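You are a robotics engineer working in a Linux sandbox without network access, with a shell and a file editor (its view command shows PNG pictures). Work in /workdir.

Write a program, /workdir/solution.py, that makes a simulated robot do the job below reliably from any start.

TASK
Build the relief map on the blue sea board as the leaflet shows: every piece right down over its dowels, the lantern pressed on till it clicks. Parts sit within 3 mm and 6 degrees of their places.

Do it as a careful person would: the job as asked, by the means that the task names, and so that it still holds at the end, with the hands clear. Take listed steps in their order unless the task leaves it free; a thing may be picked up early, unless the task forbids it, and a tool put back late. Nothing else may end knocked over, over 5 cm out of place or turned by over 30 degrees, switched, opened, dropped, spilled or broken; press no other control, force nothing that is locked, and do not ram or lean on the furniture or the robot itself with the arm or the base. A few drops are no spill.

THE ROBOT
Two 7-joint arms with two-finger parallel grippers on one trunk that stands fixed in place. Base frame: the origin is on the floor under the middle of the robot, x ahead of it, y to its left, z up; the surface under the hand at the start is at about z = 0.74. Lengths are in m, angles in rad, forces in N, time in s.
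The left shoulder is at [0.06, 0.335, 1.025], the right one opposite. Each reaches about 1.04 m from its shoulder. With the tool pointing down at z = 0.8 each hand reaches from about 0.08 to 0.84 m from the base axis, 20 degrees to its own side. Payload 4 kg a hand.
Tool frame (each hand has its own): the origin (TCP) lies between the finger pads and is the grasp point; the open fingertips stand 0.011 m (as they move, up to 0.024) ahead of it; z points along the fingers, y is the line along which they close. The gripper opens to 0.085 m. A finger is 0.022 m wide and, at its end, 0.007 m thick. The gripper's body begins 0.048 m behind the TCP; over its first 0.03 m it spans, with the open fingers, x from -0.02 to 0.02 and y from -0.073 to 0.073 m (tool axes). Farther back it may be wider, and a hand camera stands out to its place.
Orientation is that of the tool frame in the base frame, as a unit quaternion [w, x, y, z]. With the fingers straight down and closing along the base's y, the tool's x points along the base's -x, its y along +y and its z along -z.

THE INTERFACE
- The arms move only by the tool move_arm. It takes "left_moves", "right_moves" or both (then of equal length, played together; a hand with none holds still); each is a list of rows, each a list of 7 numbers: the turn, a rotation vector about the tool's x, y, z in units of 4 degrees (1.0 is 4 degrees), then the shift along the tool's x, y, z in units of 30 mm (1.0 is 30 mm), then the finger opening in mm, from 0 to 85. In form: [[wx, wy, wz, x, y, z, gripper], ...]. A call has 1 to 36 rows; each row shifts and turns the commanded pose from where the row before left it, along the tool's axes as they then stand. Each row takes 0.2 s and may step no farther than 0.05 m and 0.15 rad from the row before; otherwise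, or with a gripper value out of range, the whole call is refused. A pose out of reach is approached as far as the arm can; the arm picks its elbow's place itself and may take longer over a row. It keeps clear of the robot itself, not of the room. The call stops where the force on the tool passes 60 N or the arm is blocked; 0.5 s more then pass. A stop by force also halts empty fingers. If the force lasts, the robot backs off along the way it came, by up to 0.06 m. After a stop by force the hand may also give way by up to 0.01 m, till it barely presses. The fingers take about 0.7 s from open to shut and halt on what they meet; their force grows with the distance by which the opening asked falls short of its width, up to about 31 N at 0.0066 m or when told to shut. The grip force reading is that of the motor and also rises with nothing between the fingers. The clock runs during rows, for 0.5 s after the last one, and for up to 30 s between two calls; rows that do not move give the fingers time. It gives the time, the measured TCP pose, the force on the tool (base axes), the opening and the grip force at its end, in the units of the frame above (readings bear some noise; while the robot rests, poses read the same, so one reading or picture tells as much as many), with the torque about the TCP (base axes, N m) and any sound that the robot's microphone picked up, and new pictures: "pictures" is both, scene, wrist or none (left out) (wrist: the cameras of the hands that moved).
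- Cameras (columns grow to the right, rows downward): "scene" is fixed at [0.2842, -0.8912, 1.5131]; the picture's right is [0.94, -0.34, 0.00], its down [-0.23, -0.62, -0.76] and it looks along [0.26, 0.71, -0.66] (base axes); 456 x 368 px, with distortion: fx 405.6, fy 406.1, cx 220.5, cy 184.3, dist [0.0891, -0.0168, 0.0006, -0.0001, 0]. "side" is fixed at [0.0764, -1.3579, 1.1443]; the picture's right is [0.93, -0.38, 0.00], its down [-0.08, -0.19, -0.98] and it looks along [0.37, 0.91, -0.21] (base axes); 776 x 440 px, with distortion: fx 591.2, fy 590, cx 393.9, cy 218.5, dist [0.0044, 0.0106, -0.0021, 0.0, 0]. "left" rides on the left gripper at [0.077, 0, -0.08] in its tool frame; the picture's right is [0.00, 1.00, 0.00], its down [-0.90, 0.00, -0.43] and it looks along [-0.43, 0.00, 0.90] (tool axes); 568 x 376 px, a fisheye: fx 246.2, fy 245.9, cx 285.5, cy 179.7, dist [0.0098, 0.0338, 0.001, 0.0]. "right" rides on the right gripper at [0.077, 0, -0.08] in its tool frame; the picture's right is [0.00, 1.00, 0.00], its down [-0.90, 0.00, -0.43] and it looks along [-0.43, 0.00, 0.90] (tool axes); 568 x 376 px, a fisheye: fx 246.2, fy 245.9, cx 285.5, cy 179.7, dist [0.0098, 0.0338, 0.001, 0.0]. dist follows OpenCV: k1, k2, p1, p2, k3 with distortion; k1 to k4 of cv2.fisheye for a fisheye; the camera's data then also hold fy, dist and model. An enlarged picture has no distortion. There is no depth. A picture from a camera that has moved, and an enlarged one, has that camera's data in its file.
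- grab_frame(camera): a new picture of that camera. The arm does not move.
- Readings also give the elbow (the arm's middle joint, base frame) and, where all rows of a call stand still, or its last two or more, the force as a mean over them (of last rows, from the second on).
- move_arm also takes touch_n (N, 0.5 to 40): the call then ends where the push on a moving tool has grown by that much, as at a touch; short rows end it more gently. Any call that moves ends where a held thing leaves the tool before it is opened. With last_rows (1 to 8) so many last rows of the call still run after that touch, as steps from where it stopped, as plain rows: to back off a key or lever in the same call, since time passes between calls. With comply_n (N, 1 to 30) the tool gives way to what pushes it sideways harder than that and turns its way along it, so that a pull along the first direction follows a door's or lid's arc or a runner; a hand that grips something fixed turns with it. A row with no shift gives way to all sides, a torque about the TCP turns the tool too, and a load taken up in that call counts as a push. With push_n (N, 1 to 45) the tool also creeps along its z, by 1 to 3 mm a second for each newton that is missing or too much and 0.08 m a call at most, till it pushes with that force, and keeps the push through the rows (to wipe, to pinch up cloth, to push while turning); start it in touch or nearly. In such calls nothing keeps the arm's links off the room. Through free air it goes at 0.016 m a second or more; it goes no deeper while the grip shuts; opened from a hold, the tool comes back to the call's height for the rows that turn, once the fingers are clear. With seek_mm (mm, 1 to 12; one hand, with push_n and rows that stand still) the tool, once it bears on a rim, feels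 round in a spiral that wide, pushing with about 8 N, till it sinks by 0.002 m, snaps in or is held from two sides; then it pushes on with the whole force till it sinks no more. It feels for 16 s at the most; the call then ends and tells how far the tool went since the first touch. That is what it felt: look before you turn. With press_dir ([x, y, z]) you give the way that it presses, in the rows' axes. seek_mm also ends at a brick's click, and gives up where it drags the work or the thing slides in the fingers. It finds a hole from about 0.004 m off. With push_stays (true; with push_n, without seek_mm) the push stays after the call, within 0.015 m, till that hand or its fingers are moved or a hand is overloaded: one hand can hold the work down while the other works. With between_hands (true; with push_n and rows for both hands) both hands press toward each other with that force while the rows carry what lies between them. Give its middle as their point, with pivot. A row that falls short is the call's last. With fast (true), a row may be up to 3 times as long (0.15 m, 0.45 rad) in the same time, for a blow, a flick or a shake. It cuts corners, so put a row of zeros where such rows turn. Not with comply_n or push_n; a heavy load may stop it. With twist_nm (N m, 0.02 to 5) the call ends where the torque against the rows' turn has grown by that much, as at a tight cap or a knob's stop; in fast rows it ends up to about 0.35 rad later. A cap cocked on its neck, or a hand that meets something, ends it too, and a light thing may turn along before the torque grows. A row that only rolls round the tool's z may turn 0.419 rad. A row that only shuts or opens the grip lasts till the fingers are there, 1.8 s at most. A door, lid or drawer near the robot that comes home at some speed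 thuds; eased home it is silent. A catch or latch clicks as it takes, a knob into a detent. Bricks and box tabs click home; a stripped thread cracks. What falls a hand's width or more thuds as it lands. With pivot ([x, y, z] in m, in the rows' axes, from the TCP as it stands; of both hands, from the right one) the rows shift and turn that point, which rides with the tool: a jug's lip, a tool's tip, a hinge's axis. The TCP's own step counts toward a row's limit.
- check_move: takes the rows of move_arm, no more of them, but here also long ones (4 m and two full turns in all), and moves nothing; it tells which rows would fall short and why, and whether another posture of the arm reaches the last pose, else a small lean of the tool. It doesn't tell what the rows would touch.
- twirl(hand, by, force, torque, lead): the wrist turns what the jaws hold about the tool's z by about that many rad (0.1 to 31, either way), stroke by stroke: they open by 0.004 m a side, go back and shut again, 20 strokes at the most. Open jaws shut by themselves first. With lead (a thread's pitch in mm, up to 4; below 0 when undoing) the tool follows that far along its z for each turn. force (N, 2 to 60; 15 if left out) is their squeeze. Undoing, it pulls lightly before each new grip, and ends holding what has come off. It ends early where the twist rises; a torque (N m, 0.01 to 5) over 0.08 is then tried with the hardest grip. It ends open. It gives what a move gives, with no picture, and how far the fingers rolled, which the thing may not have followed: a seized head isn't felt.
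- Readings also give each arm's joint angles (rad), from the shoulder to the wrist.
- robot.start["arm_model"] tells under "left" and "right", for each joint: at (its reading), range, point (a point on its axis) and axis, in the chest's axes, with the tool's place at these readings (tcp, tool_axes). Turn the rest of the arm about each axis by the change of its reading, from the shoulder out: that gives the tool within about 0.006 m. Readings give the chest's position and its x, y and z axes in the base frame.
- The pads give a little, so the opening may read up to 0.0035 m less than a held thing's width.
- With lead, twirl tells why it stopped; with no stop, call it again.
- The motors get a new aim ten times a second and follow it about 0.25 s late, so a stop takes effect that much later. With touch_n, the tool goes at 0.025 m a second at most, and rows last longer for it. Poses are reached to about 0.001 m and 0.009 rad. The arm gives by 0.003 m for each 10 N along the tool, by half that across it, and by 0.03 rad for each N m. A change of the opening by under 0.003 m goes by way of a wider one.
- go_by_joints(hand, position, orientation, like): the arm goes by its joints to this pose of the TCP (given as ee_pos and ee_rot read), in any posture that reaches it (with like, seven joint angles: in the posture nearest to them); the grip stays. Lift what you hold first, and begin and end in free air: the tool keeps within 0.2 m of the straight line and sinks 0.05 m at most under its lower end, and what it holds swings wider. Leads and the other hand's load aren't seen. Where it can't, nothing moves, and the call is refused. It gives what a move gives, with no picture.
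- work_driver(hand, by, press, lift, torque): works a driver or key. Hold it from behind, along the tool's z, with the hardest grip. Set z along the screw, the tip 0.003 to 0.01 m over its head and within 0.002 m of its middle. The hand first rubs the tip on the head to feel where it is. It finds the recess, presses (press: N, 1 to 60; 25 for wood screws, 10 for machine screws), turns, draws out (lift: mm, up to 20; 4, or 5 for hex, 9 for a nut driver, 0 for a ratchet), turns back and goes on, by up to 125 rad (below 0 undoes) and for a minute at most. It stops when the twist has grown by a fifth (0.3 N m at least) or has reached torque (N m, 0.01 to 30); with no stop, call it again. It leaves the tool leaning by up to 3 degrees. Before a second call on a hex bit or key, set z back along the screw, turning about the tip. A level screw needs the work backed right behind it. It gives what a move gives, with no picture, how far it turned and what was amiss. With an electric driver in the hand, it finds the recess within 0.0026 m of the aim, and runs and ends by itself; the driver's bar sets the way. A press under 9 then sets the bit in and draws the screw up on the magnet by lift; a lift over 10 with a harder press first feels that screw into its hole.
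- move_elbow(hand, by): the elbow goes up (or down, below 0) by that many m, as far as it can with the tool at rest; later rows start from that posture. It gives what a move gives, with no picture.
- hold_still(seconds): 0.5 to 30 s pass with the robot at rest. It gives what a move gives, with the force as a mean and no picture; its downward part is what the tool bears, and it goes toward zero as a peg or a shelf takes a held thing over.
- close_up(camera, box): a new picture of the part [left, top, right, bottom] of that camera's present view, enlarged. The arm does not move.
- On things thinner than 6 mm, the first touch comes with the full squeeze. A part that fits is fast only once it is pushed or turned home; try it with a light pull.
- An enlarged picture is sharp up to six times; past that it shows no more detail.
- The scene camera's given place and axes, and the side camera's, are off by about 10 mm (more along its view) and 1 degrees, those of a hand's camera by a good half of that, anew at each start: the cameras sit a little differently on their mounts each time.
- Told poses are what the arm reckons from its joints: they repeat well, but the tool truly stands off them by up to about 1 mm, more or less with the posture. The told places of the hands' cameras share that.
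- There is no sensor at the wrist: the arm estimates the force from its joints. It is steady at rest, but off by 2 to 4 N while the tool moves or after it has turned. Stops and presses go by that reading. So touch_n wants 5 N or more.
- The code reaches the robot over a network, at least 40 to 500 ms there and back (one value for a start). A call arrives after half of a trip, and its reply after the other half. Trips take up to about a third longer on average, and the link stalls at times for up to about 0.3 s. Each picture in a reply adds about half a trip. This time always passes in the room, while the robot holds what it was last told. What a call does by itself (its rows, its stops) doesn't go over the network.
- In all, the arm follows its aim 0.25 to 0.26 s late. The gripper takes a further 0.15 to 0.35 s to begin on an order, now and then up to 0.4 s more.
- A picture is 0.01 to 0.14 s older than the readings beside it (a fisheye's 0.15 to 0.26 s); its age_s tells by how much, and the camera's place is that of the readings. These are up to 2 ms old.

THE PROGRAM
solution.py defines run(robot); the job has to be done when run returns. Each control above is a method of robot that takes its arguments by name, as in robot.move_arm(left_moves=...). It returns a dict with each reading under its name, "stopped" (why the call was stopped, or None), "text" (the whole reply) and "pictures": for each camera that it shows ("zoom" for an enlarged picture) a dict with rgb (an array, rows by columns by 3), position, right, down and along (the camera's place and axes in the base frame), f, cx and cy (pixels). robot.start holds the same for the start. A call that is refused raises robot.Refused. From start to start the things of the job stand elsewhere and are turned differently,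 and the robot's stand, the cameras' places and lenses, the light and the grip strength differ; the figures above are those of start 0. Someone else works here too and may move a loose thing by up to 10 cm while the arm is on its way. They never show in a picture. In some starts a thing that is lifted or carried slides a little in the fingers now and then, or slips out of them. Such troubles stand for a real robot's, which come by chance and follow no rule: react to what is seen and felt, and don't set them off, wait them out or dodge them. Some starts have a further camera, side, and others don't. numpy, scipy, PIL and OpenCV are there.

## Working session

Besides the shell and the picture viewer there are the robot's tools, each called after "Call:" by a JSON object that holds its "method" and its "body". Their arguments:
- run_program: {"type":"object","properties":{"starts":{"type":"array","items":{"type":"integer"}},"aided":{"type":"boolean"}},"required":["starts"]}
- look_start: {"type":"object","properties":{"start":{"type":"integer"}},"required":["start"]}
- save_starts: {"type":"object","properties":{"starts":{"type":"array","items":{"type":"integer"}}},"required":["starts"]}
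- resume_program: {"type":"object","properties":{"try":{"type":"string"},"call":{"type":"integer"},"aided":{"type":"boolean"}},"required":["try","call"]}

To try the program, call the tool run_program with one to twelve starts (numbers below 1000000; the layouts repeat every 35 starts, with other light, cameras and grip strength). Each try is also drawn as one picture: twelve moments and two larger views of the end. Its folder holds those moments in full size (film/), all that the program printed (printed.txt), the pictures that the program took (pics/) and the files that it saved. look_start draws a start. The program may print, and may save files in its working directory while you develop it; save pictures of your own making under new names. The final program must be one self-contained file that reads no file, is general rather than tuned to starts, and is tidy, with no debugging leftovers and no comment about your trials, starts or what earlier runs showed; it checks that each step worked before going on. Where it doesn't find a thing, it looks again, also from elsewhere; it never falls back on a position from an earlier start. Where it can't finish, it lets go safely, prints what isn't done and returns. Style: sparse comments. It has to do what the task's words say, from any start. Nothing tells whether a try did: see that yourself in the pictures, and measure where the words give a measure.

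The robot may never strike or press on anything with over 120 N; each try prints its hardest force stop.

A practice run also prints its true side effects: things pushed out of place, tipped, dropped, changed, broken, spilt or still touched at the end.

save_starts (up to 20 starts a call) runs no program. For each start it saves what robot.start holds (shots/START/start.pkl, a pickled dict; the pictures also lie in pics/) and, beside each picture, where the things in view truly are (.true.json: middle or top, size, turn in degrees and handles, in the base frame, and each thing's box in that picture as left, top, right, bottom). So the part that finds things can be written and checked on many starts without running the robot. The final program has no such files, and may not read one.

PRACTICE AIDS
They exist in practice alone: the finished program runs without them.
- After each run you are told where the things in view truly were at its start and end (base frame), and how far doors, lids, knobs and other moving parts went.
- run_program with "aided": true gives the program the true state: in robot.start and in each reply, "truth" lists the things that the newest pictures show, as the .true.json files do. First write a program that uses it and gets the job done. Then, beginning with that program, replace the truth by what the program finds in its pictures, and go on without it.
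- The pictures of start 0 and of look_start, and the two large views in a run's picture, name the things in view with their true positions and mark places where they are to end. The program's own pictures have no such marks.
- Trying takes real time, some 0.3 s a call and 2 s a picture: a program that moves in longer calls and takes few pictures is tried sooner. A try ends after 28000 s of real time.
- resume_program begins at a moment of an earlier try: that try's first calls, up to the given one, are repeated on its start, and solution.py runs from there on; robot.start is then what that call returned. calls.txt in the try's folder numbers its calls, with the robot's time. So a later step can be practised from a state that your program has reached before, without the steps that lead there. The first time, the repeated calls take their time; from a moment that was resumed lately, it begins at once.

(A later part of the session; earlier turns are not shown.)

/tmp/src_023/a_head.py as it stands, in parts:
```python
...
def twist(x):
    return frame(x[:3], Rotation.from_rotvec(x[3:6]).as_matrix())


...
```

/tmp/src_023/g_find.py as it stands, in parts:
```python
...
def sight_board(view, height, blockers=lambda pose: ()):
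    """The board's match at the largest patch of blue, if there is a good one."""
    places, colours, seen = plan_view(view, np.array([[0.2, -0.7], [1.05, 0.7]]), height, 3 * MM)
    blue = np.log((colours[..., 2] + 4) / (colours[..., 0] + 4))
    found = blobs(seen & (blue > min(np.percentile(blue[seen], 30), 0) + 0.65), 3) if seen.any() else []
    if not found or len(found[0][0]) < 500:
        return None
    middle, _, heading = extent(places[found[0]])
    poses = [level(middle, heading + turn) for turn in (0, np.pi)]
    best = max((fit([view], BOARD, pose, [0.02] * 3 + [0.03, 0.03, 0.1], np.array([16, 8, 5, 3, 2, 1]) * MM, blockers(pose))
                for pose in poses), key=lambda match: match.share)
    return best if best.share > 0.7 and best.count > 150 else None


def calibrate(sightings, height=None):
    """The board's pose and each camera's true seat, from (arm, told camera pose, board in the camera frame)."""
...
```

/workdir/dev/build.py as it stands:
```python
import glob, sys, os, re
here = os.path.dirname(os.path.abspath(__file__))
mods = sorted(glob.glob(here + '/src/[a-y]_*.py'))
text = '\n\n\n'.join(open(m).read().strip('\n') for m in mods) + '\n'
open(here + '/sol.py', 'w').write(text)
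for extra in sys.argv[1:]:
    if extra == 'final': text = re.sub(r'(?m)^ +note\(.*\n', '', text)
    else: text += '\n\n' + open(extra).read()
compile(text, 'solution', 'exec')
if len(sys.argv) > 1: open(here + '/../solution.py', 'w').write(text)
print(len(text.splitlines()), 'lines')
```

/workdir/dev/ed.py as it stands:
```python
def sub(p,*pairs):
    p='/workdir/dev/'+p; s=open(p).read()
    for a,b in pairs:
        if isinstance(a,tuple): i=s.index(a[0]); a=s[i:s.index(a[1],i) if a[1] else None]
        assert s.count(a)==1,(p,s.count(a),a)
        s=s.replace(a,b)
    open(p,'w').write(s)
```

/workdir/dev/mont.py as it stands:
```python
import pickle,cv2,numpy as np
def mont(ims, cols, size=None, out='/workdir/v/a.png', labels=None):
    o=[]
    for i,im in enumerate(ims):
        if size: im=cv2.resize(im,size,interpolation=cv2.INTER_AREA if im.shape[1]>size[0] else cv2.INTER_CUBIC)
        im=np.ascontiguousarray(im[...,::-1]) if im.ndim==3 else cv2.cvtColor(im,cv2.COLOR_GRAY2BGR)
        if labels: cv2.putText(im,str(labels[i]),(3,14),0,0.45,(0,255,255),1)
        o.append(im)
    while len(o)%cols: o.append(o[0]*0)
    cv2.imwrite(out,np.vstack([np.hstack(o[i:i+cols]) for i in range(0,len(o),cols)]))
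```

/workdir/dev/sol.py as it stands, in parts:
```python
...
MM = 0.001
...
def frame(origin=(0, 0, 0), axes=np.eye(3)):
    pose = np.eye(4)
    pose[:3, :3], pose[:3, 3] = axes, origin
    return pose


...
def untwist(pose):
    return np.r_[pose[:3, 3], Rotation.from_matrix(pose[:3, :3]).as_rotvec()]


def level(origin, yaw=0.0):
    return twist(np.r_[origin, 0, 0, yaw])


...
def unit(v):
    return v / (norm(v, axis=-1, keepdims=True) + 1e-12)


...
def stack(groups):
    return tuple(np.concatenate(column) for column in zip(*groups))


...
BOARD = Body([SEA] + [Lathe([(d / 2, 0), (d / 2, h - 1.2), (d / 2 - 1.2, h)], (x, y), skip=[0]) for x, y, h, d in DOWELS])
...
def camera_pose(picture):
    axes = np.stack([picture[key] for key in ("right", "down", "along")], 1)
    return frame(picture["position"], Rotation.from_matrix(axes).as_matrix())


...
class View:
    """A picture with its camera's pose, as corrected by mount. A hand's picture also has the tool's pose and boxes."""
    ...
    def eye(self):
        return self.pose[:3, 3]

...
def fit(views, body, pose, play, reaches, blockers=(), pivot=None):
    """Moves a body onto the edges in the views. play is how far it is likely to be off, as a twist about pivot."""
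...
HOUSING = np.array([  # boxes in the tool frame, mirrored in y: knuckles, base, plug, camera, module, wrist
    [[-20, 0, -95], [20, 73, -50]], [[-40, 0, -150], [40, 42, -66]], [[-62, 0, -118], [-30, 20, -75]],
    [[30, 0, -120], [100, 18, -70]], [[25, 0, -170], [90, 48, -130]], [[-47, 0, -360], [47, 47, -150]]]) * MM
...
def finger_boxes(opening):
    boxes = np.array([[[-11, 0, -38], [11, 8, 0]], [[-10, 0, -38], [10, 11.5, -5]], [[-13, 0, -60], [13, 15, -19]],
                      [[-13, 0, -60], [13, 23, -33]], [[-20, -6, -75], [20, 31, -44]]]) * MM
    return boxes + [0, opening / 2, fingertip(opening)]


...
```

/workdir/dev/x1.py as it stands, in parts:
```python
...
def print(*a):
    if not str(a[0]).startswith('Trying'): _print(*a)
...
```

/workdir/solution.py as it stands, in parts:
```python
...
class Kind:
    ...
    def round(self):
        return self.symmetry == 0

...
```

```bash
cd /workdir; sed -n 1640,1678p solution.py; sed -n 1776,1860p solution.py; sed -n 2080,2139p solution.py
```

```text
            if stations is None and not again:
                raise Setback("there is no clear way")
            stopped = arm.go(*stations) if stations else "fell short"
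            if stopped and arm.load:
                arm.grip(0)
            self.check_load(arm)
            if not stopped:
                return
            if stopped != "fell short" or not again:
                raise Setback(f"the {arm.name} arm was stopped on its way")
            self.untangle(arm)

    def untangle(self, arm):
        """Draws the hand up and back, then takes the arm to rest in its usual posture."""
        high = shifted(arm.pose, max(1.0 - arm.pose[2, 3], 0) * UP)
        arm.go(*climb(arm, arm.pose, 0.06)[1:], drawn_in(arm, shifted(high, (min(0.55 - high[0, 3], 0), 0, 0))))
        self.check_load(arm)
        arm.unwind()
        self.check_load(arm)

    def check_load(self, arm):
        if arm.load and (arm.felt_slip or arm.width < min(arm.gripped - 6 * MM, 8 * MM)):
            part, arm.load = arm.load, None
            part.pose, part.lost, part.fallen = arm.pose @ arm.held, True, True
            arm.grip(arm.gripped + 4 * MM)  # the fingers may have shut on a dowel
            arm.go(*climb(arm, arm.pose, 0.05)[1:])
            raise Setback(f"the {part.kind.name} slipped out")

    def look_at(self, point, distance, arms=None, size=0.25, **wishes):
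        """A view of the place from the best viewpoint that can be reached; without a size, the whole fisheye view."""
        for arm, tool in itertools.islice(viewpoints(self.bench, arms or self.arms, point, distance, **wishes), 0, 20, 4):
            arm.opening = WIDE_OPEN
            with contextlib.suppress(Setback):
                self.travel(arm, tool)
                return arm, arm.look(around(point, size) if size else None)
        raise Setback("there is no viewpoint within reach")

    # -- finding things

                tried.append(middle)
                refresh(arm.look(around(middle, 0.03 + 0.6 * length)), self.bench)
        return view

    def examine(self, part, point):
        """Looks from two sides at a place where a missing part may lie."""
        kind, bench, views = part.kind, self.bench, []
        for slant in (15, 35):
            wishes = dict(size=kind.body.radius + 0.04, slant=slant * DEG, unlike=views)
            views.append(self.look_at(point, 0.18 + kind.body.radius, **wishes)[1])
            point = centred(views, bench, part, point)
        places = [bench.board @ spot for i, (other, spot) in enumerate(LEAFLET_ORDER) if other is kind and i not in self.done]
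        match = sight_fallen(views, bench, part, point, [pose for pose in places if norm(pose[:3, 3] - point) < 0.1])
        if match.share > 0.62 and match.count >= 40:
            part.pose, part.lost = grounded(bench, part, match.pose), False
            part.fallen = tilt_of(part.pose) > DEG or part.pose[2, 3] > bench.table + MM

    def seek(self, part, slant=0.0):
        """Looks for a missing part: first where it was, then all over the table."""
        bench, tried = self.bench, []
        places = [(spot, 0.36, 0.25) for spot in bench.spots(1) + bench.spots(-1) + [bench.board[:3, 3]]]
        if part.pose is not None:
            last = np.r_[part.middle[:2], bench.table + 0.02]
            places = [(last, 0.3, 0.17)] + sorted(places, key=lambda entry: norm(entry[0] - last))
        for point, distance, size in places:
            with contextlib.suppress(Setback):
                view = self.inspect(point, distance, size=size, slant=slant)
                hunches = suspects(view, bench, part, point if part.pose is None else part.middle)[:3] if part.lost else []
                for hunch in hunches + ([point] if part.fallen and distance < 0.33 else []):
                    if part.lost and all(norm((hunch - other)[:2]) > 0.025 for other in tried):
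                        tried.append(hunch)
                        self.examine(part, hunch)
            if not part.lost:
                return

    # -- handling

    def approach(self, arm, part, tool, opening):
        """Brings the hand over a pose at the part and looks again. Gives that pose, moved as the part has."""
        kind, before = part.kind, part.pose
        arm.opening = opening
        self.travel(arm, lead_in(arm, tool)[0])
        view = arm.look(np.r_[apply(part.pose, kind.body.skin), around(part.middle, 0.04)])
        if part not in refresh(view, self.bench)[0]:
            part.lost = True
            raise Setback(f"the {kind.name} is not where it was")
        part.pose = facing_like(kind, part.pose, before)
        moved = untwist(inv(before) @ part.pose)
        if norm(moved[:3]) > 12 * MM or norm(moved[3:]) > 10 * DEG:
            raise Setback(f"the {kind.name} has been moved")
        return part.pose @ inv(before) @ tool

    def take(self, part, pick):
        arm, kind = pick.arm, part.kind
        tool = self.approach(arm, part, pick.tool, pick.opening)
        if self.bench.clutter(part).room(tool, pick.opening) < 0.5 * MM:
            raise Setback(f"there is no room round the {kind.name}")
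        hover, near = lead_in(arm, tool)
        arm.play(arm.between(arm.pose, near, 0.01) + arm.between(near, tool, 4 * MM) + [tool], touch_n=9)
        reached = norm(arm.pose[:3, 3] - tool[:3, 3]) < 3.5 * MM
        if reached:
            arm.grip(0)
        least = max(pick.grasp.width - (8 if part.fallen else 5) * MM, 6 * MM)
        if not (reached and least < arm.width < pick.grasp.width + 3 * MM):
            arm.grip(pick.opening)
            arm.go(near, hover, step=0.015)
            part.lost = True
            raise Setback(f"the grip missed the {kind.name}")
        arm.load, arm.held, arm.gripped = part, inv(arm.pose) @ tool @ inv(pick.grasp.tool), arm.width
        if part.fallen:
            self.hoist(arm, pick.opening)

    def hoist(self, arm, opening):
        """Lifts a part from where it fell, and sets it back if the board comes along."""
        part, bench, start = arm.load, self.bench, arm.pose
        arm.go(shifted(start, 0.028 * UP), step=4 * MM)
        self.check_load(arm)
        view = self.sight_hold(arm, around(start[:3, 3], 0.07))[0]
        board = fit([view], BOARD, bench.board, IN_VIEW, CLOSE, bench.things(part)[1:] + [(part.kind.body, arm.pose @ arm.held)])
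        if board.share < 0.35 and board.count > 40:
            arm.go(start, step=4 * MM, touch_n=9)
            part.lost = True
            self.release(arm, opening)
            raise Setback("the board has moved")

    def fill(self, index):
        self.failures = 0
        for _ in range(ATTEMPTS):
            try:
                self.step(index)
            except Setback as trouble:
                print(f"Trying again: {trouble}.")
                self.failures += 1
                self.free_hands()
                if "board" in str(trouble) or "slipped" in str(trouble) or self.failures % 3 == 0:
                    self.check_board()
            if index in self.done:
                return
        raise Setback(f"the {LEAFLET_ORDER[index][0].name} could not be put in its place")

    def review(self):
        """Looks over the map from several sides, and takes what doesn't show in its place off the list."""
        doubts, views = dict(self.done), []
        for slant in (10, 30, 30):
            if doubts:
                views.append(self.look_at(self.bench.board[:3, 3] + 0.03 * UP, 0.26, size=0.14, slant=slant * DEG, unlike=views)[1])
                doubts = {i: part for i, part in doubts.items() if not self.shows_in_place(views[-1], part, LEAFLET_ORDER[i][1])}
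        for index, part in doubts.items():
            part.placed, part.lost, part.fallen = False, True, True
            del self.done[index]

    def build(self):
        self.find_board()
        for last in (False, False, True):
            try:
                self.survey()
                break
            except Setback:
                if last:
                    raise
                self.check_board()
        for reviewed in (False, True):
            for index in range(len(LEAFLET_ORDER)):
                if index not in self.done:
                    self.fill(index)
            if not reviewed:
                self.review()

    def withdraw(self):
        """Lets go of whatever is held and takes both hands clear."""
        self.free_hands()
        for arm in self.arms:
            self.park(arm)


def run(robot):
    job = Job(robot)
    try:
        job.build()
    except (Setback, robot.Refused) as trouble:
        print(f"Stopping: {trouble}.")
    if job.bench:
        job.withdraw()
    missing = [kind.name for index, (kind, _) in enumerate(LEAFLET_ORDER) if index not in job.done]
    print("Not done: " + ", ".join(missing) if missing else "The relief map is built.")
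```

```bash
cd /workdir/dev; python - <<'E'
import glob,re,numpy as np
seen={}
for f in sorted(glob.glob('../runs/*/notes.txt')):
    L=[l for l in open(f) if 'calibration 8' in l or 'calibration 7' in l or 'calibration 6' in l]
    if L:
        m=re.findall(r'\(([-\d. ]+)\|([-\d. ]+)\)',L[-1])
        seen[f.split('_start')[1].split('/')[0]]=[[float(x) for x in (a+b).split()] for a,b in m]
A=np.array([r for v in seen.values() for r in v]); print(len(A)); print(A.std(0).round(1), abs(A).max(0)); print(np.sort(A[:,2]))
E
grep -n "def sight_board" -A14 src/*.py | head -3; grep -n "mount" ../solution.py
```

```text
20
[3.1 4.1 7.3 0.3 0.3 0.3] [ 6.   7.8 13.4  0.9  0.7  0.6]
[-13.3 -11.9 -10.2  -8.   -7.1  -6.   -5.7  -2.9  -0.9  -0.2   2.5   3.5
   4.    4.3   4.5   5.    5.5   7.8   8.7  13.4]
src/g_find.py:54:def sight_board(view, height, blockers=lambda pose: ()):
src/g_find.py-55-    """The board's match at the largest patch of blue, if there is a good one."""
src/g_find.py-56-    places, colours, seen = plan_view(view, np.array([[0.2, -0.7], [1.05, 0.7]]), height, 3 * MM)
406:    """A picture with its camera's pose, as corrected by mount. A hand's picture also has the tool's pose and boxes."""
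408:    def __init__(self, picture, told, mount=np.eye(4), tool=np.eye(4), boxes=np.zeros((0, 2, 3))):
412:        self.told, self.pose = told, told @ mount
590:        self.mount = np.eye(4)
688:            pixels = to_pixels(self.lens, apply(inv(self.pose @ self.camera @ self.mount), points))
700:        return View(picture, tool @ self.camera, self.mount, tool, boxes)
1247:        board, mounts = unpack(x)
1248:        views = [untwist(inv(board) @ told @ mounts[arm] @ seen) for arm, told, seen in sightings]
1702:        board, mounts, miss = calibrate(sightings, height)
1706:        for arm, mount in mounts.items():
1707:            arm.mount = mount
```

```bash
cd /workdir/dev; export OMP_NUM_THREADS=1 OPENBLAS_NUM_THREADS=1; PYTHONPATH=. python - <<'E'
from ed import sub
sub('src/g_find.py',
('''    poses = [level(middle, heading + turn) for turn in (0, np.pi)]
    best = max((fit([view], BOARD, pose, [0.02] * 3 + [0.03, 0.03, 0.1], np.array([16, 8, 5, 3, 2, 1]) * MM, blockers(pose))
                for pose in poses), key=lambda match: match.share)
    return best if best.share > 0.7 and best.count > 150 else None
''','''    play, reaches = [0.02] * 3 + [0.03, 0.03, 0.1], np.array([16, 8, 5, 3, 2, 1]) * MM
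    for nearer in np.array([0, 15, -15, 30, -30, 45, -45]) * MM:  # the camera may sit well off along its view
        poses = [level(middle + nearer * unit(view.eye - middle), heading + turn) for turn in (0, np.pi)]
        best = max((fit([view], BOARD, pose, play, reaches, blockers(pose)) for pose in poses), key=lambda match: match.share)
        if best.share > 0.7 and best.count > 150:
            return fit([view], BOARD, best.pose, play, reaches[-3:], blockers(best.pose))
    return None
'''))
E
python build.py; cat > blue3.py <<'E'
import sys, json, glob, cv2, numpy as np, time
import sol as S
from numpy.linalg import inv
def load(f):
    p=json.load(open(f[:-4]+'.json')); p['rgb']=cv2.imread(f)[...,::-1].copy()
    for k in ('position','right','down','along'): p[k]=np.array(p[k])
    return p
cam=S.frame([0.077,0,-0.08],np.stack([[0,1,0],S.unit(np.array([-0.9,0,-0.43])),S.unit(np.array([-0.43,0,0.9]))],1))
def view(p,err=np.eye(4)):
    told=S.camera_pose(p)
    boxes = np.r_[S.finger_boxes(0.085), S.HOUSING[1:2]] + [[-2 * S.MM], [2 * S.MM]]
    boxes = np.r_[boxes, np.sort(boxes * [1, -1, 1], axis=1)]
    return S.View(p,told@err,np.eye(4),told@err@inv(cam),boxes)
def show(m): x=S.untwist(m); return (x[:3]*1000).round(1).tolist(),(x[3:]/S.DEG).round(1).tolist()
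if __name__=='__main__':
  for ns in ([5,8,11,13],[38,41,44,46]):
    sights=[]
    for n in ns:
        v=view(load('/workdir/runs/023_start54/pics/%03d_zoom.png'%n)); t=time.time()
        m=S.sight_board(v,0.76); print(n,m and (round(m.share,2),show(m.pose)),round(time.time()-t,1))
        sights.append(('a',v.told,inv(v.pose)@m.pose))
    for h in (None,0.76):
        b,mo,miss=S.calibrate(sights,h); print(show(b),show(mo['a']),miss)
E
python blue3.py
```

```text
2169 lines
5 (np.float64(0.91), ([666.4, 117.5, 756.0], [-0.4, -0.4, -90.0])) 0.3
8 (np.float64(0.93), ([667.5, 118.6, 755.7], [0.3, -0.2, -90.0])) 0.3
11 (np.float64(0.93), ([665.2, 120.2, 755.6], [0.0, 0.6, -90.0])) 0.3
13 (np.float64(0.93), ([667.8, 119.5, 755.8], [0.4, 0.0, -89.9])) 0.3
([665.8, 118.7, 760.3], [-0.0, -0.0, -90.2]) ([-0.6, 1.4, -4.3], [-0.1, 0.4, 0.3]) 0.39204770493117186
([665.8, 118.7, 760.0], [-0.0, -0.0, -90.2]) ([-0.6, 1.4, -4.0], [-0.1, 0.4, 0.3]) 0.3928218862049246
38 (np.float64(0.99), ([649.7, 118.4, 778.8], [-0.1, -0.1, -90.3])) 0.5
41 (np.float64(0.93), ([672.0, 122.5, 784.4], [-0.1, 0.4, -90.2])) 0.3
44 (np.float64(0.95), ([667.2, 114.1, 784.6], [0.3, -0.1, -90.2])) 0.5
46 (np.float64(0.96), ([669.1, 114.9, 784.7], [0.2, 0.3, -90.1])) 0.3
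([666.8, 119.9, 759.5], [-0.0, -0.0, -90.0]) ([-6.0, -0.7, 25.1], [-0.2, 0.2, -0.1]) 0.48247878187798887
([666.7, 119.8, 760.0], [-0.0, -0.0, -90.0]) ([-6.1, -0.5, 24.6], [-0.2, 0.2, -0.1]) 0.48934603085915823
```

```bash
cd /workdir/dev; export OMP_NUM_THREADS=1 OPENBLAS_NUM_THREADS=1; cat > blue4.py <<'E'
from blue3 import *
import os
rng=np.random.default_rng(int(sys.argv[1]))
ds=sorted(glob.glob('/workdir/runs/023_start*')+glob.glob('/workdir/runs/019_start*'))[int(sys.argv[1])::2]
for d in ds:
    fs=sorted(glob.glob(d+'/pics/*_zoom.png'),key=lambda s:int(os.path.basename(s).split('_')[0]))[:4]
    ps=[load(f) for f in fs]
    out=[]
    for z in (0,-32,32):
        err=S.twist(np.r_[rng.normal(0,0.008,2),z*1e-3,rng.normal(0,0.012,3)]) if z else np.eye(4)
        sights=[]
        for p in ps:
            v=view(p,err); m=S.sight_board(v,0.76)
            if m: sights.append(('a',v.told,inv(v.pose)@m.pose))
        if len(sights)>=3:
            b,mo,miss=S.calibrate(sights,None); b2,mo2,miss2=S.calibrate(sights,0.76)
            out.append('%d h%.1f mz%.0f miss%.1f xy %.1f %.1f'%(len(sights),b[2,3]*1000,mo2['a'][2,3]*1000,miss,*b2[:2,3]*1000))
        else: out.append('%d FAIL'%len(sights))
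    print(os.path.basename(d),' | '.join(out),flush=True)
E
python blue4.py 0 > /tmp/b0.txt & python blue4.py 1 > /tmp/b1.txt; wait; cat /tmp/b0.txt /tmp/b1.txt
```

```text
019_start36 4 h758.8 mz15 miss0.5 xy 618.2 169.1 | 4 h759.0 mz47 miss0.9 xy 618.2 169.1 | 4 h758.2 mz-17 miss0.8 xy 618.2 169.1
019_start39 4 h759.1 mz4 miss0.5 xy 617.8 69.8 | 4 h759.7 mz36 miss0.9 xy 617.8 69.8 | 4 h758.1 mz-28 miss0.8 xy 617.8 69.8
019_start43 4 h757.1 mz4 miss0.9 xy 615.3 119.7 | 4 h757.9 mz35 miss1.2 xy 615.3 119.7 | 4 h756.0 mz-28 miss1.0 xy 615.3 119.7
019_start47 4 h760.0 mz3 miss0.5 xy 617.2 70.5 | 4 h760.6 mz35 miss0.8 xy 617.2 70.5 | 4 h758.9 mz-29 miss0.6 xy 617.2 70.5
019_start52 4 h760.3 mz-1 miss0.6 xy 617.3 19.3 | 4 h761.2 mz31 miss1.0 xy 617.3 19.3 | 4 h759.8 mz-32 miss1.0 xy 617.3 19.4
019_start57 4 h761.0 mz-7 miss0.5 xy 666.7 119.1 | 4 h761.5 mz25 miss0.7 xy 666.7 119.1 | 4 h760.7 mz-39 miss0.9 xy 666.7 119.1
023_start119 4 h760.1 mz3 miss0.5 xy 666.4 -30.7 | 4 h760.2 mz34 miss0.9 xy 666.4 -30.7 | 3 h760.6 mz-29 miss0.9 xy 666.4 -30.7
023_start56 4 h759.2 mz-12 miss0.5 xy 617.2 69.6 | 4 h760.2 mz21 miss0.7 xy 617.2 69.6 | 4 h758.6 mz-44 miss1.0 xy 617.2 69.6
023_start74 4 h760.8 mz-7 miss0.6 xy 617.4 70.4 | 4 h761.5 mz25 miss0.7 xy 617.4 70.4 | 4 h760.6 mz-39 miss0.9 xy 617.5 70.4
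023_start78 4 h759.4 mz1 miss0.4 xy 617.5 119.9 | 4 h760.2 mz33 miss0.9 xy 617.5 119.9 | 4 h758.7 mz-31 miss0.8 xy 617.5 119.9
023_start85 4 h759.3 mz-16 miss0.5 xy 666.7 20.7 | 4 h759.7 mz16 miss0.7 xy 666.7 20.7 | 4 h759.1 mz-48 miss1.0 xy 666.7 20.7
023_start90 4 h761.1 mz7 miss0.8 xy 616.9 69.1 | 4 h761.6 mz39 miss0.9 xy 617.0 69.1 | 4 h760.6 mz-24 miss0.9 xy 617.0 69.0
019_start38 4 h759.8 mz-4 miss0.4 xy 667.7 19.6 | 4 h760.9 mz28 miss0.7 xy 667.7 19.5 | 4 h759.1 mz-36 miss0.7 xy 667.7 19.6
019_start41 4 h759.5 mz-6 miss0.6 xy 617.4 169.9 | 4 h760.5 mz26 miss0.7 xy 617.4 169.9 | 4 h759.0 mz-38 miss0.8 xy 617.4 169.9
019_start45 4 h760.2 mz3 miss0.6 xy 616.8 170.3 | 4 h760.7 mz35 miss1.0 xy 616.8 170.3 | 4 h759.3 mz-29 miss0.8 xy 616.8 170.3
019_start50 4 h759.7 mz-4 miss0.8 xy 666.4 18.6 | 4 h760.2 mz27 miss1.1 xy 666.4 18.6 | 4 h758.9 mz-36 miss1.0 xy 666.4 18.6
019_start55 4 h758.2 mz-1 miss0.5 xy 616.1 69.7 | 4 h758.7 mz31 miss0.8 xy 616.1 69.7 | 4 h757.5 mz-33 miss0.7 xy 616.1 69.7
019_start84 4 h759.1 mz-6 miss0.7 xy 666.1 -30.0 | 4 h759.3 mz26 miss0.8 xy 666.1 -30.0 | 4 h759.1 mz-38 miss1.0 xy 666.1 -30.0
023_start54 4 h760.3 mz-4 miss0.4 xy 665.8 118.7 | 4 h761.2 mz28 miss0.6 xy 665.8 118.7 | 4 h759.8 mz-36 miss0.8 xy 665.8 118.7
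023_start58 4 h760.3 mz3 miss0.4 xy 617.5 70.2 | 4 h760.8 mz35 miss0.7 xy 617.5 70.2 | 4 h759.4 mz-29 miss0.6 xy 617.5 70.2
023_start75 4 h757.0 mz1 miss0.7 xy 666.0 119.3 | 4 h757.6 mz33 miss0.9 xy 666.0 119.3 | 4 h756.1 mz-31 miss0.9 xy 666.0 119.3
023_start82 4 h759.7 mz8 miss0.3 xy 617.9 70.7 | 4 h760.3 mz40 miss0.8 xy 617.9 70.7 | 4 h758.8 mz-24 miss0.7 xy 617.9 70.7
023_start87 4 h758.9 mz-3 miss0.9 xy 617.1 20.1 | 4 h759.9 mz29 miss1.1 xy 617.0 20.1 | 4 h758.0 mz-35 miss1.2 xy 617.1 20.1
023_start96 4 h758.9 mz1 miss0.6 xy 665.3 -29.6 | 4 h759.0 mz34 miss0.8 xy 665.3 -29.6 | 4 h758.7 mz-31 miss0.8 xy 665.3 -29.6
```

```bash
cd /workdir/dev; python last.py 023; python build.py final; python lint.py | grep -v shadow; grep -n note ../solution.py; cat last.py; cat > chk.py <<'E'
import sys,glob,os
for d in sorted(glob.glob('/workdir/runs/%s_start*'%sys.argv[1])):
    print(os.path.basename(d), open(d+'/printed.txt').read().replace('Trying again: ','').replace('\n',' '))
E
```

```text
2142 lines
once: ['run']
long: []
import sys, glob, cv2
from mont import mont
run=sys.argv[1]; back=int(sys.argv[2]) if len(sys.argv)>2 else 1
ims=[];labs=[]
for d in sorted(glob.glob('/workdir/runs/%s_start*'%run)):
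    f=sorted(glob.glob(d+'/pics/*_zoom.png'),key=lambda s:int(s.split('/')[-1].split('_')[0]))[-back]
    ims.append(cv2.imread(f)[...,::-1].copy()); labs.append(d.split('start')[-1]+' '+f.split('/')[-1][:3])
mont(ims,4,(400,400),labels=labs)
```

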